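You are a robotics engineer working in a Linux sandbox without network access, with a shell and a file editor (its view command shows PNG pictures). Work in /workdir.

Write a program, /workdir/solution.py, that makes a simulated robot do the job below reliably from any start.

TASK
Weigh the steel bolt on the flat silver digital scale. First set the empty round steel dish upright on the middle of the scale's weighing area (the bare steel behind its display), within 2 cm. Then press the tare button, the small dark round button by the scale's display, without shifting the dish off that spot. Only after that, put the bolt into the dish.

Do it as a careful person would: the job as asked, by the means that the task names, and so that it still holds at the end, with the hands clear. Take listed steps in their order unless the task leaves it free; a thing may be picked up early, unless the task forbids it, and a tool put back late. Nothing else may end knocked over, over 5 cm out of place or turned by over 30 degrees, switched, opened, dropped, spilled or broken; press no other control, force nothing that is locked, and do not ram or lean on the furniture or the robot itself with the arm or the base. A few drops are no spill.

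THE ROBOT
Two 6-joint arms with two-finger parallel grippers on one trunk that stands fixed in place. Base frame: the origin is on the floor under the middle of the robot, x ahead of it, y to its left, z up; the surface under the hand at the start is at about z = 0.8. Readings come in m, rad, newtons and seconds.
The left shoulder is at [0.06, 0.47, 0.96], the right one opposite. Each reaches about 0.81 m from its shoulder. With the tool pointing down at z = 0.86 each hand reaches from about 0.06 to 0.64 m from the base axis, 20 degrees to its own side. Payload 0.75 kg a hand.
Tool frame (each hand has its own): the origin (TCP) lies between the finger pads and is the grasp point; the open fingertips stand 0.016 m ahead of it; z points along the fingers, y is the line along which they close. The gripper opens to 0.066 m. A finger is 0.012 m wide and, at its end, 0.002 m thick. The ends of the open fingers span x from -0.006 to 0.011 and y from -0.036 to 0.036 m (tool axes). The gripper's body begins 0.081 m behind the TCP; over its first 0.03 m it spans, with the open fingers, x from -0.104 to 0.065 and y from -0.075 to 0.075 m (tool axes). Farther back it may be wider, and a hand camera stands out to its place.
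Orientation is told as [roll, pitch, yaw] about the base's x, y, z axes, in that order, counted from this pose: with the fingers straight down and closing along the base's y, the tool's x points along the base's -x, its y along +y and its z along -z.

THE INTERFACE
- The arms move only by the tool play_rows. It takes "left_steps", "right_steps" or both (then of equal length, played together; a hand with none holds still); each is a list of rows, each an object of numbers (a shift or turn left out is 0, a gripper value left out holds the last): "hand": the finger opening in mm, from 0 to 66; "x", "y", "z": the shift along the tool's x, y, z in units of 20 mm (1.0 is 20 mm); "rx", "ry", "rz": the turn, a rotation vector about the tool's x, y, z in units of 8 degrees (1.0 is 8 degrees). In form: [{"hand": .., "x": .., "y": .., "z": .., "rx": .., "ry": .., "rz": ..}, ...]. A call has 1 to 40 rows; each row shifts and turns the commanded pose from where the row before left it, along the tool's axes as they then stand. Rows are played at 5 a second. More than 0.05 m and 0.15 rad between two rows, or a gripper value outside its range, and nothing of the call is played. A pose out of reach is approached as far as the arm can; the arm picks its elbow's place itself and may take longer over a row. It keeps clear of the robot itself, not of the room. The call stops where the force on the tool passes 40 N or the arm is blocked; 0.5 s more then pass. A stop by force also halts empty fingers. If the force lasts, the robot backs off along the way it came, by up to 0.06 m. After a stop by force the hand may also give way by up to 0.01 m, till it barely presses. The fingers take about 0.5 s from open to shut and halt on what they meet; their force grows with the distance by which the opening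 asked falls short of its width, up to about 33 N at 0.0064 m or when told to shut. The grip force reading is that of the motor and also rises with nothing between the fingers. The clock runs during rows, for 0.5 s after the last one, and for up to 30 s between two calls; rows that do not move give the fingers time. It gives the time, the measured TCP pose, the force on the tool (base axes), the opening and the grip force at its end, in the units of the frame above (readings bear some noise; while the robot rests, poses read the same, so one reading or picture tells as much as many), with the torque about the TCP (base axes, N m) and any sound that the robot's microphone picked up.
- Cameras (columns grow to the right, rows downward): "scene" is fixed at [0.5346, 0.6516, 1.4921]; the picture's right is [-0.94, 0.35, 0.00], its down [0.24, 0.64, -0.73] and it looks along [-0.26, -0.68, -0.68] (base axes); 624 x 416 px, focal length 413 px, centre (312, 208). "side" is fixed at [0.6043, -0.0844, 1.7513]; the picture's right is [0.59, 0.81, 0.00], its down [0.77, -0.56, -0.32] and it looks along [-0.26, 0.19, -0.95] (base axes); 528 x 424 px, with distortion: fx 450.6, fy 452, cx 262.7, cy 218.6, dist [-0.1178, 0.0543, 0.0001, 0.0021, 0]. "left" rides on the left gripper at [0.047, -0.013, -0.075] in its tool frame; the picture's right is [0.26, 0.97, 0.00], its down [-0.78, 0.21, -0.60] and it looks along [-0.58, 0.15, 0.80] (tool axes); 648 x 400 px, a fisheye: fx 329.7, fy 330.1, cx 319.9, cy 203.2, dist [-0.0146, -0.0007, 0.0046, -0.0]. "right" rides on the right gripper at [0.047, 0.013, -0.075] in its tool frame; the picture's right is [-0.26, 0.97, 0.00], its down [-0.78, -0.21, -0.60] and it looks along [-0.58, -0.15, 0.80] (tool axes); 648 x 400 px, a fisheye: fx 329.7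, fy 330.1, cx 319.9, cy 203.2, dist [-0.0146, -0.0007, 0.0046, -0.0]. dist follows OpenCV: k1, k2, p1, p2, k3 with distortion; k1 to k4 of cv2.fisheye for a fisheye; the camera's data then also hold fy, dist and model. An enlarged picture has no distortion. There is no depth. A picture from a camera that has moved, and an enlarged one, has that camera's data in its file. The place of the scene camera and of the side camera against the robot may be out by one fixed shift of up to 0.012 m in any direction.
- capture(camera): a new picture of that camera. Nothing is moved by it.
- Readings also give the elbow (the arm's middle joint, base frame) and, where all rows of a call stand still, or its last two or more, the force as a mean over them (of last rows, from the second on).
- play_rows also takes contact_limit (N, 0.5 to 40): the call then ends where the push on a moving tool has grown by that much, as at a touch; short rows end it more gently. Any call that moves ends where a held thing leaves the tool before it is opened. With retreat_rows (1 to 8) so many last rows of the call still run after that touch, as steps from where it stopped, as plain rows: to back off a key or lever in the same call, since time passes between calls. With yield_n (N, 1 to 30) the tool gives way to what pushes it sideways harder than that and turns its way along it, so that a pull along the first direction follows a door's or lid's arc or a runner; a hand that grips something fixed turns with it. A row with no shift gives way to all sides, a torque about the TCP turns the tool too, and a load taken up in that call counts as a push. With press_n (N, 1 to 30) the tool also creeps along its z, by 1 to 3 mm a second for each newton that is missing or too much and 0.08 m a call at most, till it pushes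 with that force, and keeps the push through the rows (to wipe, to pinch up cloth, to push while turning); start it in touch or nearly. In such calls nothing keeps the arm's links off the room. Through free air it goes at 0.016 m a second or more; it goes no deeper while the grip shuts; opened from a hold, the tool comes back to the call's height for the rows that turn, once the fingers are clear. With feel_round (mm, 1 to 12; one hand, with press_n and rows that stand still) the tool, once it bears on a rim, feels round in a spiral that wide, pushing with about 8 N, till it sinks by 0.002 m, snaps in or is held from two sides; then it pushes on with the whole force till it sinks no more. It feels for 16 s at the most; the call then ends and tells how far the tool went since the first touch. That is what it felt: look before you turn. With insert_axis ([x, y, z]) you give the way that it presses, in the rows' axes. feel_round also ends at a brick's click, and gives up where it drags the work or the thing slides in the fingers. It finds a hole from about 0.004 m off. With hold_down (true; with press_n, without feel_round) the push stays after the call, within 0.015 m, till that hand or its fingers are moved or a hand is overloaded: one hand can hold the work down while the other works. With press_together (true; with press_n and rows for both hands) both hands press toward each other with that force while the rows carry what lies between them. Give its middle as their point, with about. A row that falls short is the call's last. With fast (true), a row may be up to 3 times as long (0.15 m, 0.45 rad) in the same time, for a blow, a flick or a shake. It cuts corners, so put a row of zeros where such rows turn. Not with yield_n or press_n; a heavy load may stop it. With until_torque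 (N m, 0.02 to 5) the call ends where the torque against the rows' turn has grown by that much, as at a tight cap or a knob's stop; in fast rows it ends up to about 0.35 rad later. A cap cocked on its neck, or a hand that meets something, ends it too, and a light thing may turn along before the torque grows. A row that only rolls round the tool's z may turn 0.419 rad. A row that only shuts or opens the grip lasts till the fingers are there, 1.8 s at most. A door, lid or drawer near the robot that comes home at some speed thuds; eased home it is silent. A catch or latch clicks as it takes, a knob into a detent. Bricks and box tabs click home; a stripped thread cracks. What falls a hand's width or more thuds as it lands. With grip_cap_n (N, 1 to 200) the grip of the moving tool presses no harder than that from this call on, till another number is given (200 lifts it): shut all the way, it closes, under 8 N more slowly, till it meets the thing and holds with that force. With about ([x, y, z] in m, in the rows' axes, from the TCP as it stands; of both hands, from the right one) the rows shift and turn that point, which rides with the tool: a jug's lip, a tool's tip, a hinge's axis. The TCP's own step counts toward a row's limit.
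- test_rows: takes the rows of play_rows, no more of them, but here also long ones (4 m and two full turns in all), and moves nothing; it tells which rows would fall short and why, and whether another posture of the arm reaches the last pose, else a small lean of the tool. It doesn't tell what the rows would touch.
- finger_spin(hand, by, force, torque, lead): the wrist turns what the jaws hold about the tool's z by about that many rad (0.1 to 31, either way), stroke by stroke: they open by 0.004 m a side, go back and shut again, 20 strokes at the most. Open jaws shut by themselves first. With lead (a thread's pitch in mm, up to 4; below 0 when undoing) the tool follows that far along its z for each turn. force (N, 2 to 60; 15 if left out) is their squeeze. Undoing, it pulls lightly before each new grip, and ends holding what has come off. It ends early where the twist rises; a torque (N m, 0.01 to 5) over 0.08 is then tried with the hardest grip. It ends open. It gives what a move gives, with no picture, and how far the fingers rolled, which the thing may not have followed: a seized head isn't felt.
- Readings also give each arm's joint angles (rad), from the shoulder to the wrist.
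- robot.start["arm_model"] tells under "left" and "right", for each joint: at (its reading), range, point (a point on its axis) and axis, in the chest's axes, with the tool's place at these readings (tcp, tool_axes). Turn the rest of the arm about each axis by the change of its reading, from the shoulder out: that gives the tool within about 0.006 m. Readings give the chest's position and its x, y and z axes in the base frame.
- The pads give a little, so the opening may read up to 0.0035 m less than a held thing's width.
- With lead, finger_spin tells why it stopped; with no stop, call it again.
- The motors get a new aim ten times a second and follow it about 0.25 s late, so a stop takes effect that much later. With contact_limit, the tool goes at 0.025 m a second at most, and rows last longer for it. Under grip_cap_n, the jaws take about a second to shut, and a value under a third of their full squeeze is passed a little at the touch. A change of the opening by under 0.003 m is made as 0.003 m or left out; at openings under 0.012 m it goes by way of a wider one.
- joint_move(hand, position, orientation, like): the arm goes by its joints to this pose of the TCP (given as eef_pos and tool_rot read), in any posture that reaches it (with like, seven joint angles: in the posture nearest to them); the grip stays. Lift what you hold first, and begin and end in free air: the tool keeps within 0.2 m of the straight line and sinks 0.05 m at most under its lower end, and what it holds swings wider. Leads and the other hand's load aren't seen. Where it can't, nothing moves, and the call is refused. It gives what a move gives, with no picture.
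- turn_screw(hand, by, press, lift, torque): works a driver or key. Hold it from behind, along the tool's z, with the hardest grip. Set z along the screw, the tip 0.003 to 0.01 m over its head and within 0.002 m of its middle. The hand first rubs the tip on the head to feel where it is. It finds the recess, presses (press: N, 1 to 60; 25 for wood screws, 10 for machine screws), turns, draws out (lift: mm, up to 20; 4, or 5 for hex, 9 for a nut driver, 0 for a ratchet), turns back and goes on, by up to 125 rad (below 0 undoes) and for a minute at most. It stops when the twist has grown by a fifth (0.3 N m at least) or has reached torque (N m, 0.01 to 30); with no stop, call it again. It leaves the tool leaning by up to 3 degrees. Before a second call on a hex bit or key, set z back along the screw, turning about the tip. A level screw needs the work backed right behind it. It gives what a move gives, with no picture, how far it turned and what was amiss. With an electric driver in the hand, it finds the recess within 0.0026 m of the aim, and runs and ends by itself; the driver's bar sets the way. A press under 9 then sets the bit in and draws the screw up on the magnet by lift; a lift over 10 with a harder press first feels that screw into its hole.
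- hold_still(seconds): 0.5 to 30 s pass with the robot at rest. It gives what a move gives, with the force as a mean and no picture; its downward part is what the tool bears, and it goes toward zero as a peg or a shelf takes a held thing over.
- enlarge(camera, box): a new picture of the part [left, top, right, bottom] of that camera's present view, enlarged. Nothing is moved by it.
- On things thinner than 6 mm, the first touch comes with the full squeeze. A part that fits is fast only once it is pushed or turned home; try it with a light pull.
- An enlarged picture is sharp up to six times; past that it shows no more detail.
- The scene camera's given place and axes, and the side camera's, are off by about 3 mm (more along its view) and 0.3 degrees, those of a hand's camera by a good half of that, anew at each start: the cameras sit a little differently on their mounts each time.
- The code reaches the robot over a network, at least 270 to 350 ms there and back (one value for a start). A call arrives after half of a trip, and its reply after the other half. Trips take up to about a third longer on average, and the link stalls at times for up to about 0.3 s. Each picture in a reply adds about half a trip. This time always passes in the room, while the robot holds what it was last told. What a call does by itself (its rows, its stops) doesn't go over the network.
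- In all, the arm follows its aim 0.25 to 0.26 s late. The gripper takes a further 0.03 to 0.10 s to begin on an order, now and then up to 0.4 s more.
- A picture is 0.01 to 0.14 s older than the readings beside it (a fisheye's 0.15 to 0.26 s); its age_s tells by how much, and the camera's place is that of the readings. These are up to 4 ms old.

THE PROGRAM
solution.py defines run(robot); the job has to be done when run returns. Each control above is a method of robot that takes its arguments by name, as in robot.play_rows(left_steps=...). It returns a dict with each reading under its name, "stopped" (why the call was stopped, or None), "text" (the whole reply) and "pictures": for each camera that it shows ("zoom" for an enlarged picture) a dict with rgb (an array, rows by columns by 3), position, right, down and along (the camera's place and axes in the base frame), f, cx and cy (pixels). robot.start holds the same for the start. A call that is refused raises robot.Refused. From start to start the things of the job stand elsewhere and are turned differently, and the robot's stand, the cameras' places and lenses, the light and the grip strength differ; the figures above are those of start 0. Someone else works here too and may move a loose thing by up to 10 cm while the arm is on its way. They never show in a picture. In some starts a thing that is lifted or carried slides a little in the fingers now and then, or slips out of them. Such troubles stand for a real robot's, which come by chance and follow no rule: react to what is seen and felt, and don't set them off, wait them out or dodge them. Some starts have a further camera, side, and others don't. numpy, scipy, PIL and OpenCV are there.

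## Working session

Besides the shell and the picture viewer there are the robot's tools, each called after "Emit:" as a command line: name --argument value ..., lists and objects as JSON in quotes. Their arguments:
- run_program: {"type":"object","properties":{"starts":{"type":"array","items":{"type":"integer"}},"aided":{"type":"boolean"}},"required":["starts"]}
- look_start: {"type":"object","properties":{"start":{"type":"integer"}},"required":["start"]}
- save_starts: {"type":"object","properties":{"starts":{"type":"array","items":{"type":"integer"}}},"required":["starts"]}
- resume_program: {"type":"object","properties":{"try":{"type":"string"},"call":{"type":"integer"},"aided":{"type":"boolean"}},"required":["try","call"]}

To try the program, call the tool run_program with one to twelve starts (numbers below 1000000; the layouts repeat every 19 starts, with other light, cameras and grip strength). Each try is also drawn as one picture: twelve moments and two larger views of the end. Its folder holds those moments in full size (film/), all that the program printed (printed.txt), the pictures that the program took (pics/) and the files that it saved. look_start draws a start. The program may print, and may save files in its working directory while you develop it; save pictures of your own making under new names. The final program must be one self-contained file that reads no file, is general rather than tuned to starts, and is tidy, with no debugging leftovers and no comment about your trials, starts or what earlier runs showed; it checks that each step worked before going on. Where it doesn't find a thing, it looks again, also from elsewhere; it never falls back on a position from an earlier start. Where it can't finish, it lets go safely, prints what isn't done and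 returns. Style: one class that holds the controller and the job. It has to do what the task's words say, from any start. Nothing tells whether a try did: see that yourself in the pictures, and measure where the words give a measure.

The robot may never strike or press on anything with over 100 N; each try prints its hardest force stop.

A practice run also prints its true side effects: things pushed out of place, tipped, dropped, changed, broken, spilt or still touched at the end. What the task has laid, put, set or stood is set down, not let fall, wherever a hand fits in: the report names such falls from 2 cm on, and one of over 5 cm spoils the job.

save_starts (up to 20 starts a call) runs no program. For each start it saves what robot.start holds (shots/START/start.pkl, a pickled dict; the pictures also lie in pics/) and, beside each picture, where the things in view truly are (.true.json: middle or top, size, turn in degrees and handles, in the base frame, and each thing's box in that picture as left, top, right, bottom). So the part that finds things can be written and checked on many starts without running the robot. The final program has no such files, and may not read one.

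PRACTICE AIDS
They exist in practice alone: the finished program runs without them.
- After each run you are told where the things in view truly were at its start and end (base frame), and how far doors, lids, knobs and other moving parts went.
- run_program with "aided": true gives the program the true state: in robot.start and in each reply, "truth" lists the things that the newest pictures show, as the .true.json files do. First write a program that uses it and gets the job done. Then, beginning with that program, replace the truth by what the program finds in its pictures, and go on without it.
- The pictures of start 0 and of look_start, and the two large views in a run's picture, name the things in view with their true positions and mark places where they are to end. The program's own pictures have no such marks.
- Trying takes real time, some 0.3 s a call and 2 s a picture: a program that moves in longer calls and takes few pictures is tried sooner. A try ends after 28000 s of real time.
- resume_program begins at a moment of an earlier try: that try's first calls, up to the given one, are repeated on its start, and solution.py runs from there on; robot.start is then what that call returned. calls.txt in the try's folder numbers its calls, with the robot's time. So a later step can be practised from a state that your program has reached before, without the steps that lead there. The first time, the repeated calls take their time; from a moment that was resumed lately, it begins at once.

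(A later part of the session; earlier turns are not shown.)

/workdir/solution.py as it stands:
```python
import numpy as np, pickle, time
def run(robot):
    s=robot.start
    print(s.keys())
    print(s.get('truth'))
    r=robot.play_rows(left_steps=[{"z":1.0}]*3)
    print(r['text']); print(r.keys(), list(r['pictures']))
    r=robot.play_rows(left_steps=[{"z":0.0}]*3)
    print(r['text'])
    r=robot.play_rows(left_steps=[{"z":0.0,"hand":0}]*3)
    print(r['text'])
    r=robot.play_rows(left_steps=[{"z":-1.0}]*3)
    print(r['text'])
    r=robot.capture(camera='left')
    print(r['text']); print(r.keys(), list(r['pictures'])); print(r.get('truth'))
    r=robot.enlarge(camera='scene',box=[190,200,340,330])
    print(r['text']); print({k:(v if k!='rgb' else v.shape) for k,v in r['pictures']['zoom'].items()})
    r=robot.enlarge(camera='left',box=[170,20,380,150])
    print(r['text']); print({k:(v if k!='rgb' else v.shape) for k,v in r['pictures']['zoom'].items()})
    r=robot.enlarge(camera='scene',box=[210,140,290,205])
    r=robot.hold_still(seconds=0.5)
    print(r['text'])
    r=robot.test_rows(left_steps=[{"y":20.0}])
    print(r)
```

```bash
cd /workdir; ls -R runs/002_start0; cut -c1-400 runs/002_start0/printed.txt | grep -v -e '^right_' -e '^chest' -e elbow; cat runs/002_start0/calls.txt | cut -c1-200
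```

```text
runs/002_start0:
calls.txt
film
film.png
pics
printed.txt
solution.py

runs/002_start0/film:
00_0s.png
01_0s.png
02_0s.png
03_6s.png
04_6s.png
05_6s.png
06_6s.png
07_6s.png
08_6s.png
09_10s.png
10_10s.png
11_10s.png

runs/002_start0/pics:
000_left.json
000_left.png
000_right.json
000_right.png
000_scene.json
000_scene.png
000_side.json
000_side.png
006_left.json
006_left.png
007_zoom.json
007_zoom.png
008_zoom.json
008_zoom.png
009_zoom.json
009_zoom.png
[{'name': 'steel parts dish', 'centre': [0.395, -0.187, 0.821], 'size': [0.15, 0.146, 0.042], 'yaw': -95.0, 'tilt': 0, 'foot_top_z': [0.8, 0.842]}, {'name': 'parts scale pan', 'top': [0.468, 0.1, 0.818], 'size': [0.146, 0.14], 'yaw': -90.0}, {'name': 'parts scale tare button', 'centre': [0.364, 0.045, 0.819], 'handles': [[0.364, 0.045, 0.821]], 'moves': 'slides', 'axis': [0.0, 0.0, -1.0], 'now': -
time_s: 1.3
left_eef_pos: [0.3295, 0.1284, 0.9956]
left_tool_rot: [0.002, 0.002, -0.002]
left_contact_force: [2.0, -3.3, 5.0]
left_moment: [0.16, 0.18, 0.02]
left_opening: 0.066
left_gripper_force: 0.2
left_joint angles: [0.902, 0.272, 0.0, 1.424, 0.002, 1.449, 0.899]
left joints allow a turn about the tool's z of: [3.84, -2.094]
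time_s: 2.7
left_eef_pos: [0.3293, 0.129, 0.9944]
left_tool_rot: [0.004, 0.004, -0.002]
left_contact_force: [2.4, -2.9, 5.6]
left_mean force: [2.27, -3.69, 5.8]
left_moment: [0.2, 0.27, 0.02]
left_opening: 0.066
left_gripper_force: 0.0
left_joint angles: [0.902, 0.272, 0.0, 1.429, 0.002, 1.445, 0.899]
left joints allow a turn about the tool's z of: [3.84, -2.094]
time_s: 4.5
left_eef_pos: [0.3291, 0.129, 0.994]
left_tool_rot: [0.004, 0.005, -0.002]
left_contact_force: [-1.6, -0.2, 3.2]
left_mean force: [-0.22, -0.91, 3.59]
left_moment: [0.17, 0.02, 0.01]
left_opening: 0.0
left_gripper_force: 26.0
left_joint angles: [0.902, 0.272, 0.0, 1.429, 0.002, 1.445, 0.899]
left joints allow a turn about the tool's z of: [3.84, -2.094]
time_s: 6.0
left_eef_pos: [0.3296, 0.1289, 1.0462]
left_tool_rot: [0.01, 0.01, -0.002]
left_contact_force: [-6.1, 9.5, -7.5]
left_moment: [-0.27, -0.09, -0.03]
left_opening: 0.0
left_gripper_force: 25.8
left_joint angles: [0.901, 0.272, 0.0, 1.255, 0.002, 1.63, 0.899]
left joints allow a turn about the tool's z of: [3.84, -2.094]
taken
dict_keys(['stopped', 'text', 'taken', 'truth', 'pictures']) ['left']
[{'name': 'steel parts dish', 'centre': [0.395, -0.187, 0.821], 'size': [0.15, 0.146, 0.042], 'yaw': -95.0, 'tilt': 0, 'foot_top_z': [0.8, 0.842]}, {'name': 'parts scale pan', 'top': [0.468, 0.1, 0.818], 'size': [0.146, 0.14], 'yaw': -90.0}, {'name': 'parts scale tare button', 'centre': [0.364, 0.045, 0.819], 'handles': [[0.364, 0.045, 0.821]], 'moves': 'slides', 'axis': [0.0, 0.0, -1.0], 'now': -
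3.20 times; it has an f, cx and cy of its own
{'position': array([0.5346, 0.6516, 1.4921]), 'right': array([-0.9358,  0.3524,  0.    ]), 'down': array([ 0.241 ,  0.64  , -0.7296]), 'along': array([-0.2571, -0.6828, -0.6839]), 'f': 1322.9, 'cx': 462.4, 'cy': 25.6, 'age_s': 0.035, 'rgb': (416, 624, 3)}
2.57 times; it has an f, cx and cy of its own
{'position': array([0.2839, 0.1148, 1.1232]), 'right': array([-0.2541,  0.9672,  0.0105]), 'down': array([0.7813, 0.1989, 0.5915]), 'along': array([ 0.57  ,  0.1584, -0.8062]), 'f': 845.7, 'cx': 472.1, 'cy': 681.2, 'age_s': 0.199, 'rgb': (648, 648, 3)}
time_s: 9.2
left_eef_pos: [0.3297, 0.1286, 1.0479]
left_tool_rot: [0.009, 0.009, -0.002]
left_contact_force: [-2.0, 2.7, -2.4]
left_mean force: [-2.6, 3.42, -3.75]
left_moment: [-0.17, -0.05, -0.02]
left_opening: 0.0
left_gripper_force: 25.6
left_joint angles: [0.902, 0.272, 0.0, 1.25, 0.002, 1.632, 0.899]
{'stopped': None, 'text': 'every row is in reach', 'every row is in reach': '', 'truth': [{'name': 'steel parts dish', 'centre': [0.395, -0.187, 0.821], 'size': [0.15, 0.146, 0.042], 'yaw': -95.0, 'tilt': 0, 'foot_top_z': [0.8, 0.842]}, {'name': 'parts scale pan', 'top': [0.468, 0.1, 0.818], 'size': [0.146, 0.14], 'yaw': -90.0}, {'name': 'parts scale tare button', 'centre': [0.364, 0.045, 0.819], 
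1 1.3 s play_rows
2 2.7 s play_rows
3 4.5 s play_rows
4 6.0 s play_rows
5 6.3 s capture
6 6.8 s enlarge
7 7.2 s enlarge
8 7.7 s enlarge
9 9.2 s hold_still
10 9.5 s test_rows
```

```bash
cd /workdir; cat > dev/cat.py <<'E'
import cv2,sys,numpy as np
# cat.py out cols scale files...
out,cols,sc=sys.argv[1],int(sys.argv[2]),float(sys.argv[3])
ims=[cv2.imread(f) for f in sys.argv[4:]]
ims=[cv2.resize(i,None,fx=sc,fy=sc,interpolation=cv2.INTER_AREA) for i in ims]
H=max(i.shape[0] for i in ims);W=max(i.shape[1] for i in ims)
L=[]
for i,f in zip(ims,sys.argv[4:]):
    c=np.zeros((H,W,3),np.uint8);c[:i.shape[0],:i.shape[1]]=i
    cv2.putText(c,f.split('/')[-1][:-4],(3,14),0,0.45,(0,255,255),1);L.append(c)
while len(L)%cols:L.append(L[0]*0)
cv2.imwrite(out,np.vstack([np.hstack(L[i:i+cols]) for i in range(0,len(L),cols)]))
E
p=runs/002_start0/pics; python3 dev/cat.py dev/m1.png 2 1 $p/006_left.png $p/007_zoom.png $p/008_zoom.png $p/009_zoom.png
```

```text
(no output)
```

View /workdir/dev/m1.png

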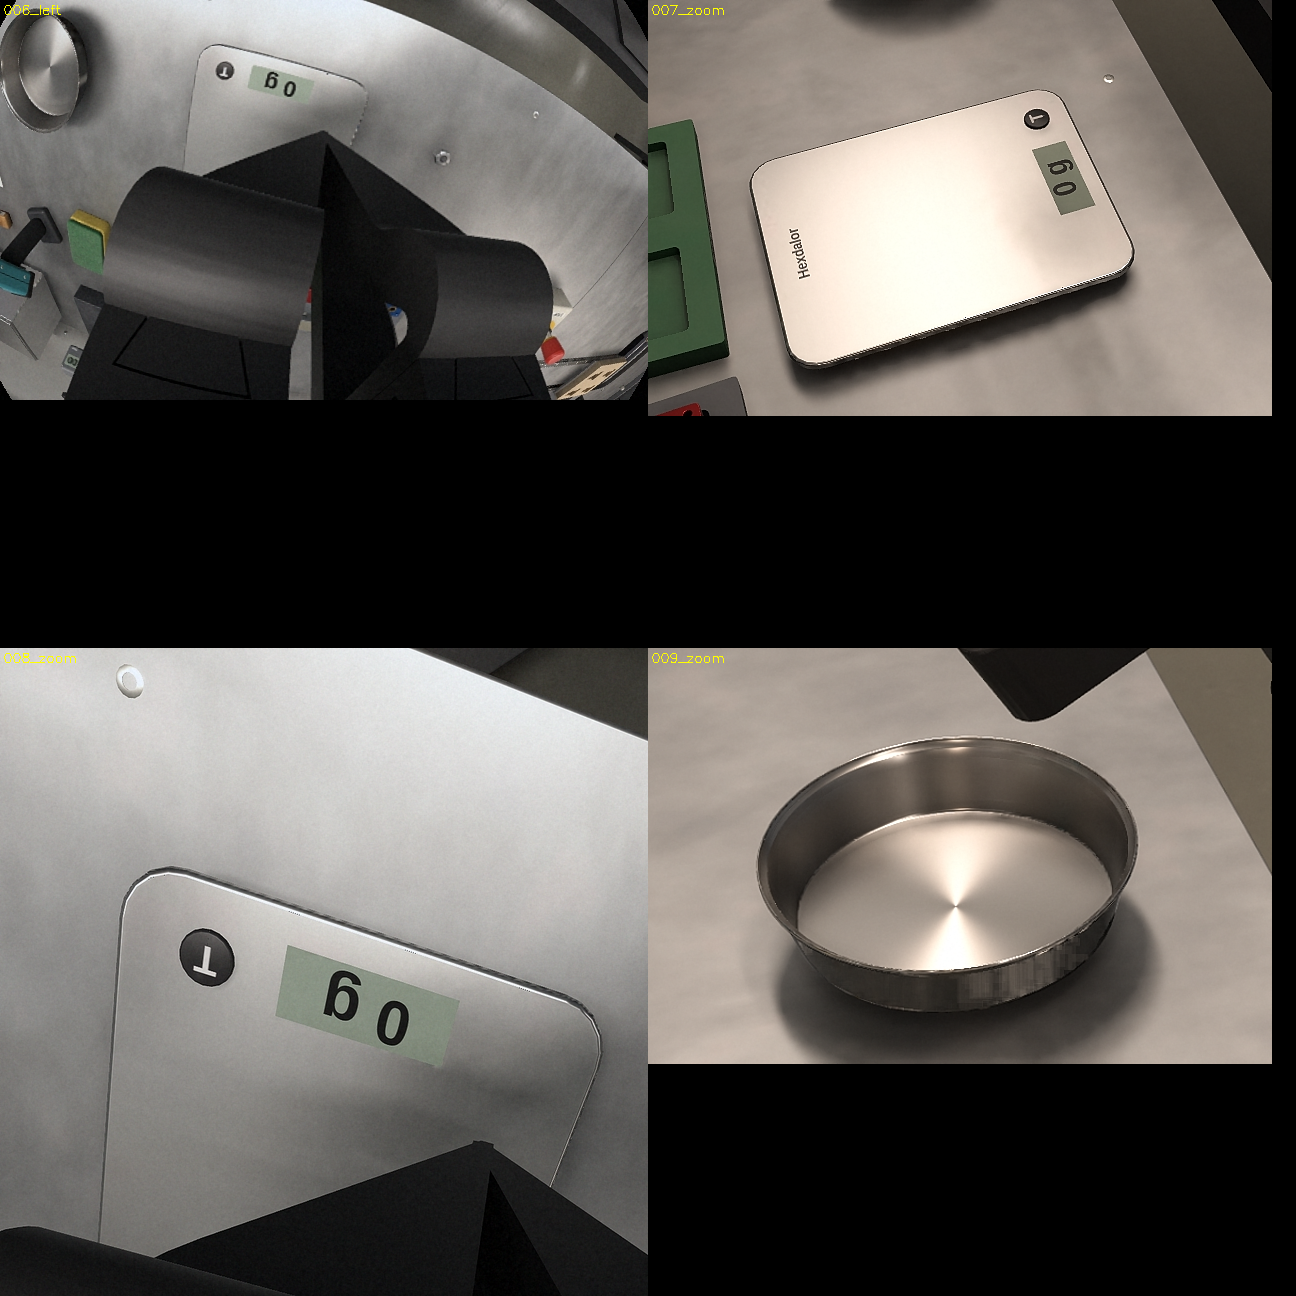

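```bash
cd /workdir; cat > dev/lib.py <<'E'
import numpy as np, cv2, json, pickle
def load_pic(path):
    p=json.load(open(path+'.json'))
    p={k:(np.array(v) if isinstance(v,list) else v) for k,v in p.items()}
    p['rgb']=cv2.cvtColor(cv2.imread(path+'.png'),cv2.COLOR_BGR2RGB)
    return p
def truth(s):
    T={}
    for c in ('scene','left','right','side'):
        try:
            for t in json.load(open(f'/workdir/shots/{s}/pics/000_{c}.true.json'))['things']: T.setdefault(t['name'],t)
        except FileNotFoundError: pass
    return T
def start(s): return pickle.load(open(f'/workdir/shots/{s}/start.pkl','rb'))
def project(p,X):
    X=np.asarray(X,float)
    R=np.array([p['right'],p['down'],p['along']])
    c=(X-p['position'])@R.T
    m=p.get('model')
    if m=='fisheye':
        r=np.hypot(c[...,0],c[...,1])+1e-12; th=np.arctan2(r,c[...,2]); k=p['dist']
        d=th*(1+k[0]*th**2+k[1]*th**4+k[2]*th**6+k[3]*th**8)/r
        x,y=c[...,0]*d,c[...,1]*d
    else:
        x,y=c[...,0]/c[...,2],c[...,1]/c[...,2]
        if m=='radial':
            k1,k2,p1,p2,k3=p['dist']; r2=x*x+y*y; g=1+k1*r2+k2*r2**2+k3*r2**3
            x,y=x*g+2*p1*x*y+p2*(r2+2*x*x),y*g+p1*(r2+2*y*y)+2*p2*x*y
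    return np.stack([p['f']*x+p['cx'],p.get('fy',p['f'])*y+p['cy']],-1)
def rect(p,c,half,z,res):
    # up = +x, left = +y
    n=int(2*half/res); a=(np.arange(n)-(n-1)/2)*res
    X=np.stack(np.broadcast_arrays(c[0]-a[:,None],c[1]-a[None,:],z),-1)
    uv=project(p,X).astype(np.float32)-0.5
    return cv2.remap(p['rgb'],uv[...,0],uv[...,1],cv2.INTER_LINEAR)
def save(f,im): cv2.imwrite(f,cv2.cvtColor(im,cv2.COLOR_RGB2BGR) if im.ndim==3 else im)
def grid(im,step):
    im=im.copy(); n=im.shape[0]
    for k in range(-20,21):
        v=int(round((n-1)/2+k*step))
        if 0<=v<n:
            im[v,::4]=(255,0,0) if k else (0,255,0); im[::4,v]=(255,0,0) if k else (0,255,0)
    return im
E
cat > dev/t1.py <<'E'
from lib import *
P='/workdir/runs/002_start0/pics/'
a=grid(rect(load_pic(P+'007_zoom'),(0.45,0.1),0.13,0.818,0.0004),50)
b=grid(rect(load_pic(P+'009_zoom'),(0.395,-0.187),0.13,0.842,0.0004),50)
c=grid(rect(load_pic(P+'009_zoom'),(0.395,-0.187),0.13,0.803,0.0004),50)
d=grid(rect(load_pic(P+'008_zoom'),(0.45,0.1),0.13,0.818,0.0004),50)
save('m1.png',np.vstack([np.hstack([a,d]),np.hstack([b,c])]))
E
cd dev; python3 t1.py
```

```text
(no output)
```

View /workdir/dev/m1.png

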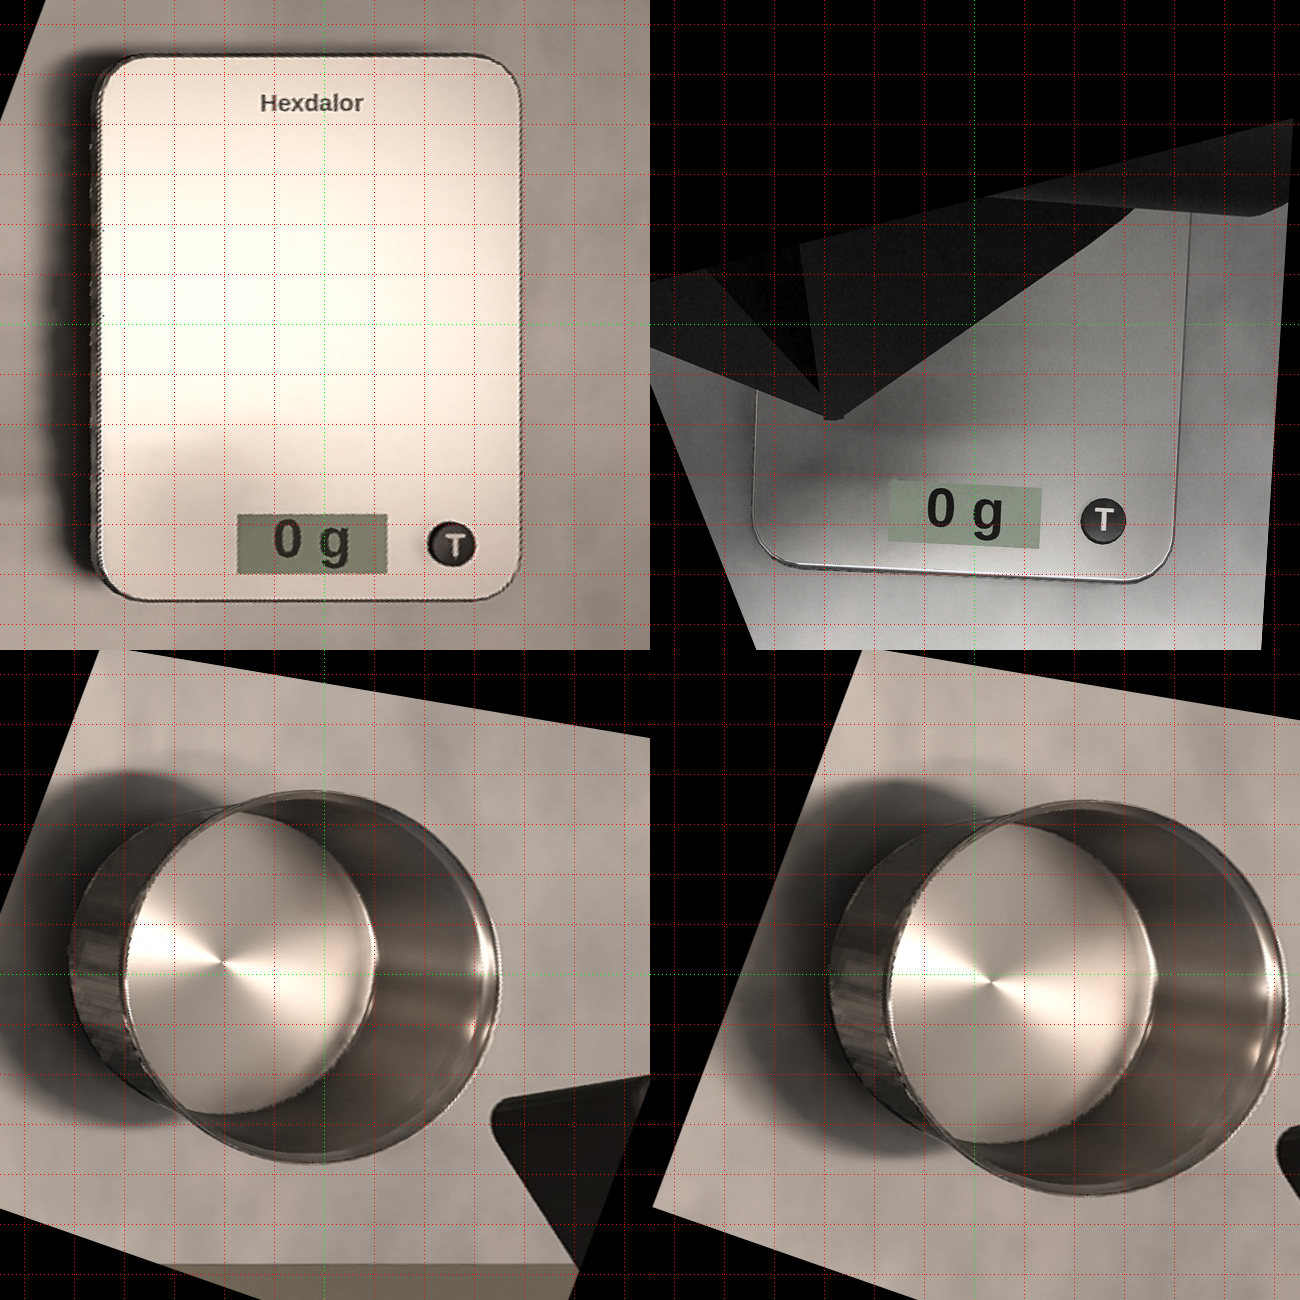

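```bash
cd /workdir; cat > dev/base.py <<'E'
import numpy as np, pickle
from scipy.spatial.transform import Rotation as Rot
DOWN=np.diag([-1.,1.,-1.])
def rot(axis,deg): return Rot.from_euler(axis,deg,degrees=True).as_matrix()
class Base:
    def __init__(s,robot):
        s.robot=robot; s.now=robot.start; s.log=[]
        s.cmd={h:(s.pose(h)[0],s.pose(h)[1]) for h in('left','right')}
    def pose(s,h):
        return np.array(s.now[h+'_eef_pos']),Rot.from_euler('xyz',s.now[h+'_tool_rot']).as_matrix()@DOWN
    def T(s,name,r=None):
        for t in (r or s.tr)['truth']:
            if t['name']==name: return t
    def show(s,h,tag=''):
        p,R=s.pose(h); c,Rc=s.cmd[h]; n=s.now
        print(f"{tag:10s} t={n['time_s']:.1f} p={np.round(p,4)} lag={np.round((p-c)*1e3,1)} rlag={np.round(Rot.from_matrix(R@Rc.T).as_rotvec(degrees=True),1)} F={n[h+'_contact_force']} op={n[h+'_opening']} g={n[h+'_gripper_force']} {n['stopped']}", [l for l in n['text'].split('\n') if not l.startswith(('left','right','chest','time'))])
    def move(s,h,p,R=None,step=0.03,hand=None,tag='',rest=0,**kw):
        p0,R0=s.cmd[h]; R=R0 if R is None else R; p=np.array(p,float)
        w=Rot.from_matrix(R0.T@R).as_rotvec()
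        n=int(max(1,np.ceil(np.linalg.norm(p-p0)/step),np.ceil(np.linalg.norm(w)/0.12)))
        rows=[]
        for i in range(n):
            Ri=R0@Rot.from_rotvec(w*i/n).as_matrix()
            d=Ri.T@(p-p0)/n/0.02; a=np.degrees(w)/n/8
            r=dict(zip(('x','y','z','rx','ry','rz'),map(float,[*d,*a])))
            if hand is not None: r['hand']=hand
            rows.append(r)
        rows+=[{'x':0.0}]*rest
        s.now=s.robot.play_rows(**{h+'_steps':rows},**kw)
        s.cmd[h]=(p,R); s.show(h,tag)
        if s.now['stopped']: s.cmd[h]=s.pose(h)
    def grip(s,h,mm,tag='grip',**kw):
        s.now=s.robot.play_rows(**{h+'_steps':[{'hand':mm}]*3},**kw); s.show(h,tag)
    def pic(s,cam,tag,box=None):
        r=s.robot.capture(camera=cam) if box is None else s.robot.enlarge(camera=cam,box=[int(b) for b in box])
        p=list(r['pictures'].values())[0]
        s.log.append(dict(tag=tag,cam=cam,pic=p,truth=r.get('truth'),now={k:v for k,v in s.now.items() if k not in('pictures','truth','text')}))
        s.tr=r
        return p
    def dump(s): pickle.dump(s.log,open('log.pkl','wb'))
E
cat > dev/exp1.py <<'E'
def run(robot):
    s=Base(robot); s.tr=robot.start
    dish=np.array(s.T('steel parts dish')['centre']); pan=np.array(s.T('parts scale pan')['top'])
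    btn=np.array(s.T('parts scale tare button')['handles'][0]); b=s.T('bolt'); bolt=np.array(b['centre'])
    s.move('left',[0.28,0.36,1.03],DOWN,tag='park')
    R=rot('x',14)@rot('y',-20)@DOWN
    g=np.array([dish[0],dish[1]-0.070,0.836])
    s.move('right',g-R[:,2]*0.1,R,hand=45,tag='pre'); s.pic('right','dish_pre')
    s.move('right',g-R[:,2]*0.04,R,tag='pre2'); s.pic('right','dish_pre2')
    s.move('right',g,R,step=0.01,tag='down'); s.pic('right','dish_down')
    s.grip('right',0); s.pic('right','dish_grip'); print(s.T('steel parts dish'))
    s.move('right',g+[0,0,0.045],R,step=0.01,tag='lift'); s.pic('right','dish_lift'); s.pic('scene','dish_lift'); print(s.T('steel parts dish'))
    q=g+[pan[0]-dish[0],pan[1]-dish[1],0.018]
    s.move('right',q+[0,0,0.027],R,step=0.02,tag='carry'); s.pic('right','dish_over'); s.pic('scene','dish_over'); print(s.T('steel parts dish'))
    for dz in (0.015,0.005,0.0,-0.005,-0.01):
        s.move('right',q+[0,0,dz],R,step=0.005,tag='lower'); s.pic('right','dish_lower'); print(s.T('steel parts dish'))
    s.grip('right',35); s.pic('right','dish_open'); print(s.T('steel parts dish'))
    s.move('right',q-R[:,2]*0.07,R,step=0.015,tag='up'); s.pic('right','dish_up'); print(s.T('steel parts dish'))
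    R=rot('z',28)@rot('y',-12)@DOWN
    s.move('right',btn+[0,0,0.09],R,hand=0,tag='btn'); s.pic('right','btn_hi')
    s.move('right',btn+[0,0,0.04],R,tag='btn'); s.pic('right','btn_lo')
    for dz in (0.025,0.018,0.013,0.008,0.003,-0.002):
        s.move('right',btn+[0,0,dz],R,step=0.005,tag='press'); s.pic('right','btn_press'); print(s.T('parts scale tare button'))
    s.move('right',btn+[0,0,0.08],R,tag='btn'); s.pic('right','btn_after')
    s.move('right',[0.28,-0.33,1.03],DOWN,hand=66,tag='park')
    yaw=(b['yaw']+90+20)%180-90-20
    R=rot('z',yaw)@DOWN
    g=np.array([bolt[0],bolt[1],0.819])
    s.move('left',g+[0,0,0.12],R,hand=40,tag='bolt'); s.pic('left','bolt_hi'); s.pic('left','bolt_hi',[220,0,420,200])
    s.move('left',g+[0,0,0.04],R,tag='bolt'); s.pic('left','bolt_lo')
    for dz in (0.01,0.0,-0.005,-0.01):
        s.move('left',g+[0,0,dz],R,step=0.005,tag='down')
    s.pic('left','bolt_down')
    s.grip('left',0); s.pic('left','bolt_grip'); print(s.T('bolt'))
    s.move('left',g+[0,0,0.085],R,step=0.015,tag='lift'); s.pic('left','bolt_lift'); print(s.T('bolt'))
    q=pan+[0,0,0.014+0.019]
    s.move('left',q+[0,0,0.053],R,step=0.02,tag='carry'); s.pic('left','bolt_over'); print(s.T('bolt'))
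    for dz in (0.01,0.0,-0.005,-0.01):
        s.move('left',q+[0,0,dz],R,step=0.005,tag='down');s.pic('left','bolt_lower'); print(s.T('bolt'))
    s.grip('left',30)
    s.move('left',q+[0,0,0.1],R,step=0.015,tag='up'); s.pic('left','end')
    s.move('left',[0.28,0.3,1.03],DOWN,tag='park'); s.pic('left','end')
    s.dump()
E
cat dev/base.py dev/exp1.py > solution.py
```

```text
(no output)
```

Emit:
run_program --starts '[0]' --aided true

```text
start 0: the program ran to its end; ended at 92 s after 77 calls; force stops 0; side effects: none; picture: runs/003_start0/film.png
truly, at the start (base frame, m): steel parts dish middle [0.395, -0.187, 0.821], turned -95.0 degrees; parts scale pan top [0.468, 0.1, 0.818], turned -90.0 degrees; parts scale tare button middle [0.364, 0.045, 0.819], slid to -0.0 (shut 0.0, open 0.002); bolt middle [0.489, 0.315, 0.809], turned 70.0 degrees; screw dish top [0.395, -0.187, 0.814], turned -95.0 degrees; parts scale middle [0.45, 0.1, 0.809], turned -90.0 degrees; nut middle [0.39, 0.29, 0.804], turned -90.0 degrees; valve housing middle [0.625, 0.222, 0.819], turned -89.0 degrees; valve housing middle [0.623, 0.316, 0.819], turned -89.0 degrees; part tray middle [0.662, 0.05, 0.808], turned -92.0 degrees; dust plug middle [0.698, 0.109, 0.835], turned -92.0 degrees; part tray middle [0.66, 0.27, 0.808], turned -89.0 degrees; valve housing middle [0.7, 0.096, 0.819], turned -92.0 degrees; dust plug middle [0.695, 0.015, 0.835], turned -92.0 degrees; cell lamp switch middle [0.595, 0.432, 0.867], turned to 90.0 degrees (shut 0.0, open 90.0); valve housing middle [0.697, 0.224, 0.819], turned -89.0 degrees
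truly, at the end (base frame, m): steel parts dish middle [0.468, -0.195, 0.821], turned -82.0 degrees; parts scale pan top [0.468, 0.1, 0.818], turned -90.0 degrees; parts scale tare button middle [0.364, 0.045, 0.819], slid to -0.0 (shut 0.0, open 0.002); bolt middle [0.484, 0.319, 0.809], turned 73.0 degrees; screw dish top [0.468, -0.195, 0.814], turned -82.0 degrees; nut middle [0.39, 0.29, 0.804], turned -90.0 degrees; parts scale middle [0.45, 0.1, 0.809], turned -90.0 degrees; cell lamp switch middle [0.595, 0.432, 0.867], turned to 90.0 degrees (shut 0.0, open 90.0); route card middle [0.59, -0.42, 0.801], turned -87.0 degrees; start button middle [0.595, 0.482, 0.862], slid to -0.0 (shut 0.0, open 0.004); valve housing middle [0.623, 0.316, 0.819], turned -89.0 degrees; valve housing middle [0.625, 0.222, 0.819], turned -89.0 degrees; code reader middle [0.674, -0.249, 0.883], turned -160.0 degrees; reset button middle [0.595, 0.528, 0.862], slid to -0.0 (shut 0.0, open 0.004); tools drawer middle [0.433, -0.449, 0.647], slid to 0.0 (shut 0.0, open 0.4); part tray middle [0.66, 0.27, 0.808], turned -89.0 degrees
truly, parts that move: parts scale tare button slides from 0 (shut) to 2 (open) mm: -0 at the start, -0 to 2 on the way, -0 at the end; cell lamp switch turns from 0 (shut) to 90 (open) degrees: 90 at the start, 90 to 90 on the way, 90 at the end; start button slides from 0 (shut) to 4 (open) mm: -0 at the start, -0 to -0 on the way, -0 at the end; reset button slides from 0 (shut) to 4 (open) mm: -0 at the start, -0 to -0 on the way, -0 at the end; shuttle switch turns from 0 (shut) to 90 (open) degrees: 0 at the start, 0 to 0 on the way, 0 at the end; tools drawer slides from 0 (shut) to 400 (open) mm: 0 at the start, 0 to 0 on the way, 0 at the end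; spares drawer slides from 0 (shut) to 400 (open) mm: 0 at the start, 0 to 0 on the way, 0 at the end
.8163] lag=[ 3.  -3.1  7.3] rlag=[-0.7 -0.5  0.1] F=[1.9, -0.8, 7.9] op=0.04 g=0.1 None []
grip       t=67.3 p=[0.4912 0.3121 0.8158] lag=[ 2.2 -2.9  6.8] rlag=[-0.7 -0.4  0.2] F=[2.4, -1.0, 10.4] op=0.0084 g=32.7 None []
{'name': 'bolt', 'centre': [0.492, 0.314, 0.809], 'size': [0.058, 0.02, 0.017], 'yaw': 73.0, 'tilt': 1, 'foot_top_z': [0.8, 0.818]}
lift       t=70.3 p=[0.4851 0.3142 0.8686] lag=[ -3.9  -0.8 -35.4] rlag=[0.1 1.8 0.2] F=[10.1, -3.4, 0.9] op=0.0 g=25.8 stopped in row 6 (left hand): the held thing left the tool; the commanded pose is now the measured one ['stopped in row 6 (left hand): the held thing left the tool; the commanded pose is now the measured one']
{'name': 'bolt', 'centre': [0.484, 0.319, 0.809], 'size': [0.058, 0.02, 0.017], 'yaw': 73.0, 'tilt': 0, 'foot_top_z': [0.8, 0.817]}
carry      t=73.8 p=[0.4673 0.1008 0.908 ] lag=[-0.7  0.8  4. ] rlag=[ 0.1 -0.3 -0.2] F=[-17.9, 18.1, -1.8] op=0.0 g=25.5 None []
{'name': 'bolt', 'centre': [0.484, 0.319, 0.809], 'size': [0.058, 0.02, 0.017], 'yaw': 73.0, 'tilt': 0, 'foot_top_z': [0.8, 0.817]}
down       t=76.9 p=[0.469 0.099 0.868] lag=[ 1. -1.  7.] rlag=[-0.1 -0.6 -0.2] F=[3.3, -3.1, 5.1] op=0.0 g=25.7 None []
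{'name': 'bolt', 'centre': [0.484, 0.319, 0.809], 'size': [0.058, 0.02, 0.017], 'yaw': 73.0, 'tilt': 0, 'foot_top_z': [0.8, 0.817]}
down       t=78.8 p=[0.469  0.0988 0.859 ] lag=[ 1.  -1.2  8. ] rlag=[-0.1 -0.7 -0.2] F=[3.1, -1.8, 4.9] op=0.0 g=25.5 None []
{'name': 'bolt', 'centre': [0.484, 0.319, 0.809], 'size': [0.058, 0.02, 0.017], 'yaw': 73.0, 'tilt': 0, 'foot_top_z': [0.8, 0.817]}
down       t=80.5 p=[0.4688 0.0993 0.8524] lag=[ 0.8 -0.7  6.4] rlag=[-0.1 -0.5 -0.2] F=[-4.2, 3.2, 4.6] op=0.0 g=25.6 None []
{'name': 'bolt', 'centre': [0.484, 0.319, 0.809], 'size': [0.058, 0.02, 0.017], 'yaw': 73.0, 'tilt': 0, 'foot_top_z': [0.8, 0.817]}
down       t=82.2 p=[0.4695 0.0986 0.8497] lag=[ 1.5 -1.4  8.7] rlag=[-0.2 -0.6 -0.2] F=[2.7, -1.8, 5.3] op=0.0 g=25.6 None []
{'name': 'bolt', 'centre': [0.484, 0.319, 0.809], 'size': [0.058, 0.02, 0.017], 'yaw': 73.0, 'tilt': 0, 'foot_top_z': [0.8, 0.817]}
grip       t=84.2 p=[0.4691 0.0996 0.848 ] lag=[ 1.1 -0.4  7. ] rlag=[-0.  -0.7 -0.3] F=[1.8, -2.5, 4.4] op=0.0299 g=0.1 None []
up         t=86.7 p=[0.4663 0.1027 0.9265] lag=[ -1.7   2.7 -24.5] rlag=[ 2.1  1.5 -0. ] F=[0.2, -0.6, -7.9] op=0.0299 g=0.0 None []
park       t=91.2 p=[0.2826 0.2985 1.026 ] lag=[ 2.6 -1.5 -4. ] rlag=[ 0.6 -0.1 -0.6] F=[10.5, -9.7, 2.9] op=0.0299 g=0.1 None []
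```

```bash
cd /workdir; head -62 runs/003_start0/printed.txt | cut -c1-230 | sed "s/'size': [^]]*], //; s/None \[\]//"; ls runs/003_start0
```

```text
park       t=2.3 p=[0.2815 0.3579 1.0271] lag=[ 1.5 -2.1 -2.9] rlag=[-0.2  0.6  0. ] F=[10.6, -6.0, 4.4] op=0.066 g=0.2 
pre        t=4.7 p=[ 0.3616 -0.2777  0.9275] lag=[0.8 2.  0.3] rlag=[0.1 0.6 0.1] F=[7.6, 6.3, 1.7] op=0.0451 g=0.0 
pre2       t=6.6 p=[ 0.3812 -0.2658  0.8779] lag=[-0.1  0.3  5.4] rlag=[ 0.6  0.  -0.3] F=[-2.0, -1.2, 5.6] op=0.0451 g=0.0 
down       t=8.7 p=[ 0.3925 -0.2572  0.8422] lag=[-2.5 -0.2  6.2] rlag=[ 0.5 -0.  -0.1] F=[-9.0, -7.1, 7.9] op=0.0451 g=0.1 
grip       t=10.8 p=[ 0.3924 -0.2563  0.838 ] lag=[-2.6  0.7  2. ] rlag=[0.5 0.3 0. ] F=[-4.3, -1.4, 4.2] op=0.0 g=26.1 
{'name': 'steel parts dish', 'centre': [0.468, -0.195, 0.821], 'yaw': -82.0, 'tilt': 0, 'foot_top_z': [0.8, 0.842]}
lift       t=13.1 p=[ 0.3896 -0.2584  0.8703] lag=[ -5.4  -1.4 -10.7] rlag=[-0.3  1.7 -0.1] F=[-1.9, -2.6, -10.9] op=0.0 g=26.0 
{'name': 'steel parts dish', 'centre': [0.468, -0.195, 0.821], 'yaw': -82.0, 'tilt': 0, 'foot_top_z': [0.8, 0.842]}
carry      t=17.9 p=[0.4669 0.0299 0.8815] lag=[-1.1 -0.1  0.5] rlag=[-0.   0.3  0. ] F=[-17.8, -23.7, -1.4] op=0.0 g=25.8 
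{'name': 'steel parts dish', 'centre': [0.468, -0.195, 0.821], 'yaw': -82.0, 'tilt': 0, 'foot_top_z': [0.8, 0.842]}
lower      t=20.2 p=[0.4683 0.0328 0.8756] lag=[0.3 2.8 6.6] rlag=[ 0.5 -0.   0. ] F=[4.6, 6.4, 5.3] op=0.0 g=26.0 
{'name': 'steel parts dish', 'centre': [0.468, -0.195, 0.821], 'yaw': -82.0, 'tilt': 0, 'foot_top_z': [0.8, 0.842]}
lower      t=22.1 p=[0.4677 0.0322 0.8641] lag=[-0.3  2.2  5.1] rlag=[0.3 0.2 0. ] F=[-2.4, -3.4, 3.8] op=0.0 g=25.5 
{'name': 'steel parts dish', 'centre': [0.468, -0.195, 0.821], 'yaw': -82.0, 'tilt': 0, 'foot_top_z': [0.8, 0.842]}
lower      t=23.8 p=[0.4681 0.0332 0.8606] lag=[0.1 3.2 6.6] rlag=[0.4 0.  0.1] F=[0.7, 1.9, 6.0] op=0.0 g=25.5 
{'name': 'steel parts dish', 'centre': [0.468, -0.195, 0.821], 'yaw': -82.0, 'tilt': 0, 'foot_top_z': [0.8, 0.842]}
lower      t=25.5 p=[0.4682 0.033  0.8556] lag=[0.2 3.  6.6] rlag=[ 0.5  0.  -0. ] F=[5.5, 6.6, 5.5] op=0.0 g=25.5 
{'name': 'steel parts dish', 'centre': [0.468, -0.195, 0.821], 'yaw': -82.0, 'tilt': 0, 'foot_top_z': [0.8, 0.842]}
lower      t=27.2 p=[0.4677 0.0326 0.8507] lag=[-0.3  2.6  6.7] rlag=[0.5 0.  0. ] F=[5.0, 6.2, 4.9] op=0.0 g=26.0 
{'name': 'steel parts dish', 'centre': [0.468, -0.195, 0.821], 'yaw': -82.0, 'tilt': 0, 'foot_top_z': [0.8, 0.842]}
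grip       t=29.3 p=[0.4681 0.0318 0.8484] lag=[0.1 1.8 4.4] rlag=[ 0.2 -0.1  0. ] F=[-6.9, -10.3, 2.3] op=0.035 g=0.1 
{'name': 'steel parts dish', 'centre': [0.468, -0.195, 0.821], 'yaw': -82.0, 'tilt': 0, 'foot_top_z': [0.8, 0.842]}
up         t=31.8 p=[0.445  0.0149 0.8993] lag=[  0.9   0.8 -18.5] rlag=[-1.4  1.  -0.1] F=[18.7, 23.4, -1.1] op=0.035 g=0.1 
{'name': 'steel parts dish', 'centre': [0.468, -0.195, 0.821], 'yaw': -82.0, 'tilt': 0, 'foot_top_z': [0.8, 0.842]}
btn        t=34.1 p=[0.3646 0.0447 0.9152] lag=[ 0.6 -0.3  4.2] rlag=[ 0.2  0.  -0.3] F=[-15.0, -28.1, -4.0] op=0.0 g=25.8 
btn        t=35.8 p=[0.3638 0.0464 0.8691] lag=[-0.2  1.4  8.1] rlag=[ 0.6 -0.1 -0.1] F=[3.2, 5.2, 5.6] op=0.0 g=25.7 
press      t=37.9 p=[0.364  0.047  0.8534] lag=[0.  2.  7.4] rlag=[ 0.7 -0.   0. ] F=[3.7, 6.0, 6.3] op=0.0 g=26.0 
{'name': 'parts scale tare button', 'centre': [0.364, 0.045, 0.819], 'handles': [[0.364, 0.045, 0.821]], 'moves': 'slides', 'axis': [0.0, 0.0, -1.0], 'now': -0.0, 'shut_open': [0.0, 0.002]}
press      t=39.6 p=[0.3642 0.0472 0.8461] lag=[0.2 2.2 7.1] rlag=[ 0.7 -0.1  0.1] F=[3.0, 6.2, 5.3] op=0.0 g=25.7 
{'name': 'parts scale tare button', 'centre': [0.364, 0.045, 0.819], 'handles': [[0.364, 0.045, 0.821]], 'moves': 'slides', 'axis': [0.0, 0.0, -1.0], 'now': -0.0, 'shut_open': [0.0, 0.002]}
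press      t=41.3 p=[0.3636 0.0465 0.8401] lag=[-0.4  1.5  6.1] rlag=[0.4 0.  0.1] F=[-1.2, -0.9, 4.7] op=0.0 g=26.1 
{'name': 'parts scale tare button', 'centre': [0.364, 0.045, 0.819], 'handles': [[0.364, 0.045, 0.821]], 'moves': 'slides', 'axis': [0.0, 0.0, -1.0], 'now': -0.0, 'shut_open': [0.0, 0.002]}
press      t=43.0 p=[0.3645 0.0477 0.8382] lag=[0.5 2.7 9.2] rlag=[ 0.7 -0.2  0.1] F=[1.3, 3.1, 6.1] op=0.0 g=25.8 None ['heard: click']
{'name': 'parts scale tare button', 'centre': [0.364, 0.045, 0.818], 'handles': [[0.364, 0.045, 0.819]], 'moves': 'slides', 'axis': [0.0, 0.0, -1.0], 'now': 0.0011, 'shut_open': [0.0, 0.002]}
press      t=44.6 p=[0.3647 0.0479 0.837 ] lag=[ 0.7  2.9 13. ] rlag=[ 0.9 -0.2  0.2] F=[-6.9, -12.6, 8.6] op=0.0 g=25.4 
{'name': 'parts scale tare button', 'centre': [0.364, 0.045, 0.817], 'handles': [[0.364, 0.045, 0.818]], 'moves': 'slides', 'axis': [0.0, 0.0, -1.0], 'now': 0.002, 'shut_open': [0.0, 0.002]}
press      t=46.3 p=[0.3659 0.0498 0.8371] lag=[ 1.9  4.8 18.1] rlag=[ 1.4 -0.5  0.1] F=[2.4, 5.5, 12.5] op=0.0 g=25.6 
{'name': 'parts scale tare button', 'centre': [0.364, 0.045, 0.817], 'handles': [[0.364, 0.045, 0.818]], 'moves': 'slides', 'axis': [0.0, 0.0, -1.0], 'now': 0.002, 'shut_open': [0.0, 0.002]}
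btn        t=48.2 p=[0.3632 0.0436 0.8767] lag=[ -0.8  -1.4 -24.3] rlag=[-2.1  1.1 -0.2] F=[-1.0, -3.6, -9.2] op=0.0 g=26.0 
park       t=52.3 p=[ 0.2824 -0.3282  1.0291] lag=[ 2.4  1.8 -0.9] rlag=[0.2 0.1 0.4] F=[10.0, 7.9, 4.1] op=0.066 g=0.1 
bolt       t=56.3 p=[0.4862 0.3135 0.9413] lag=[-2.8 -1.5  2.3] rlag=[-0.7 -0.3  0.2] F=[-16.3, 4.8, -3.4] op=0.04 g=0.1 
bolt       t=58.7 p=[0.4913 0.3122 0.8661] lag=[ 2.3 -2.8  7.1] rlag=[-0.7 -0.5  0.1] F=[2.8, -1.5, 5.6] op=0.04 g=0.1 
down       t=61.4 p=[0.4917 0.3122 0.8351] lag=[ 2.7 -2.8  6.1] rlag=[-0.7 -0.5  0.1] F=[2.0, 0.2, 6.0] op=0.04 g=0.0 
down       t=62.8 p=[0.4911 0.3121 0.8247] lag=[ 2.1 -2.9  5.7] rlag=[-0.7 -0.5  0.1] F=[1.3, -0.7, 5.4] op=0.04 g=0.0 
down       t=64.0 p=[0.4915 0.3122 0.8202] lag=[ 2.5 -2.8  6.2] rlag=[-0.7 -0.5  0.1] F=[2.7, -1.1, 5.5] op=0.04 g=0.0 
down       t=65.2 p=[0.492  0.3119 0.8163] lag=[ 3.  -3.1  7.3] rlag=[-0.7 -0.5  0.1] F=[1.9, -0.8, 7.9] op=0.04 g=0.1 
grip       t=67.3 p=[0.4912 0.3121 0.8158] lag=[ 2.2 -2.9  6.8] rlag=[-0.7 -0.4  0.2] F=[2.4, -1.0, 10.4] op=0.0084 g=32.7 
{'name': 'bolt', 'centre': [0.492, 0.314, 0.809], 'yaw': 73.0, 'tilt': 1, 'foot_top_z': [0.8, 0.818]}
lift       t=70.3 p=[0.4851 0.3142 0.8686] lag=[ -3.9  -0.8 -35.4] rlag=[0.1 1.8 0.2] F=[10.1, -3.4, 0.9] op=0.0 g=25.8 stopped in row 6 (left hand): the held thing left the tool; the commanded pose is now the measured one ['stopp
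{'name': 'bolt', 'centre': [0.484, 0.319, 0.809], 'yaw': 73.0, 'tilt': 0, 'foot_top_z': [0.8, 0.817]}
carry      t=73.8 p=[0.4673 0.1008 0.908 ] lag=[-0.7  0.8  4. ] rlag=[ 0.1 -0.3 -0.2] F=[-17.9, 18.1, -1.8] op=0.0 g=25.5 
{'name': 'bolt', 'centre': [0.484, 0.319, 0.809], 'yaw': 73.0, 'tilt': 0, 'foot_top_z': [0.8, 0.817]}
down       t=76.9 p=[0.469 0.099 0.868] lag=[ 1. -1.  7.] rlag=[-0.1 -0.6 -0.2] F=[3.3, -3.1, 5.1] op=0.0 g=25.7 
{'name': 'bolt', 'centre': [0.484, 0.319, 0.809], 'yaw': 73.0, 'tilt': 0, 'foot_top_z': [0.8, 0.817]}
down       t=78.8 p=[0.469  0.0988 0.859 ] lag=[ 1.  -1.2  8. ] rlag=[-0.1 -0.7 -0.2] F=[3.1, -1.8, 4.9] op=0.0 g=25.5 
{'name': 'bolt', 'centre': [0.484, 0.319, 0.809], 'yaw': 73.0, 'tilt': 0, 'foot_top_z': [0.8, 0.817]}
down       t=80.5 p=[0.4688 0.0993 0.8524] lag=[ 0.8 -0.7  6.4] rlag=[-0.1 -0.5 -0.2] F=[-4.2, 3.2, 4.6] op=0.0 g=25.6 
{'name': 'bolt', 'centre': [0.484, 0.319, 0.809], 'yaw': 73.0, 'tilt': 0, 'foot_top_z': [0.8, 0.817]}
down       t=82.2 p=[0.4695 0.0986 0.8497] lag=[ 1.5 -1.4  8.7] rlag=[-0.2 -0.6 -0.2] F=[2.7, -1.8, 5.3] op=0.0 g=25.6 
{'name': 'bolt', 'centre': [0.484, 0.319, 0.809], 'yaw': 73.0, 'tilt': 0, 'foot_top_z': [0.8, 0.817]}
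grip       t=84.2 p=[0.4691 0.0996 0.848 ] lag=[ 1.1 -0.4  7. ] rlag=[-0.  -0.7 -0.3] F=[1.8, -2.5, 4.4] op=0.0299 g=0.1 
up         t=86.7 p=[0.4663 0.1027 0.9265] lag=[ -1.7   2.7 -24.5] rlag=[ 2.1  1.5 -0. ] F=[0.2, -0.6, -7.9] op=0.0299 g=0.0 
calls.txt
film
film.png
log.pkl
pics
printed.txt
solution.py
```

```bash
cd /workdir; cat > dev/showlog.py <<'E'
import pickle,sys,cv2,numpy as np
L=pickle.load(open(sys.argv[1]+'/log.pkl','rb'))
sc=float(sys.argv[2]); cols=int(sys.argv[3]); idx=[int(i) for i in sys.argv[4:]]
if not idx:
    print([(i,e['tag']) for i,e in enumerate(L)]); sys.exit()
ims=[]
for i in idx:
    im=cv2.cvtColor(L[i]['pic']['rgb'],cv2.COLOR_RGB2BGR); im=cv2.resize(im,None,fx=sc,fy=sc,interpolation=cv2.INTER_AREA)
    if im.shape[0]>420*sc: im=cv2.resize(im,None,fx=420*sc/im.shape[0],fy=420*sc/im.shape[0],interpolation=cv2.INTER_AREA)
    c=np.zeros((int(420*sc)+1,int(650*sc),3),np.uint8); c[:im.shape[0],:im.shape[1]]=im
    cv2.putText(c,f"{i} {L[i]['tag']}",(3,14),0,0.5,(0,255,255),1); ims.append(c)
while len(ims)%cols: ims.append(ims[0]*0)
cv2.imwrite('/workdir/dev/m1.png',np.vstack([np.hstack(ims[i:i+cols]) for i in range(0,len(ims),cols)]))
E
python3 dev/showlog.py runs/003_start0 1 3; python3 - <<'E'
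import pickle
L=pickle.load(open('/workdir/runs/003_start0/log.pkl','rb'))
for e in L[:4]: print(e['tag'],[t['centre'] for t in e['truth'] if t['name']=='steel parts dish'])
E
python3 dev/showlog.py runs/003_start0 0.85 3 0 2 15 16 20 24 25 26 28
```

```text
[(0, 'dish_pre'), (1, 'dish_pre2'), (2, 'dish_down'), (3, 'dish_grip'), (4, 'dish_lift'), (5, 'dish_lift'), (6, 'dish_over'), (7, 'dish_over'), (8, 'dish_lower'), (9, 'dish_lower'), (10, 'dish_lower'), (11, 'dish_lower'), (12, 'dish_lower'), (13, 'dish_open'), (14, 'dish_up'), (15, 'btn_hi'), (16, 'btn_lo'), (17, 'btn_press'), (18, 'btn_press'), (19, 'btn_press'), (20, 'btn_press'), (21, 'btn_press'), (22, 'btn_press'), (23, 'btn_after'), (24, 'bolt_hi'), (25, 'bolt_hi'), (26, 'bolt_lo'), (27, 'bolt_down'), (28, 'bolt_grip'), (29, 'bolt_lift'), (30, 'bolt_over'), (31, 'bolt_lower'), (32, 'bolt_lower'), (33, 'bolt_lower'), (34, 'bolt_lower'), (35, 'end'), (36, 'end')]
dish_pre [[0.395, -0.187, 0.821]]
dish_pre2 [[0.458, -0.208, 0.821]]
dish_down [[0.466, -0.203, 0.832]]
dish_grip [[0.468, -0.195, 0.821]]
```

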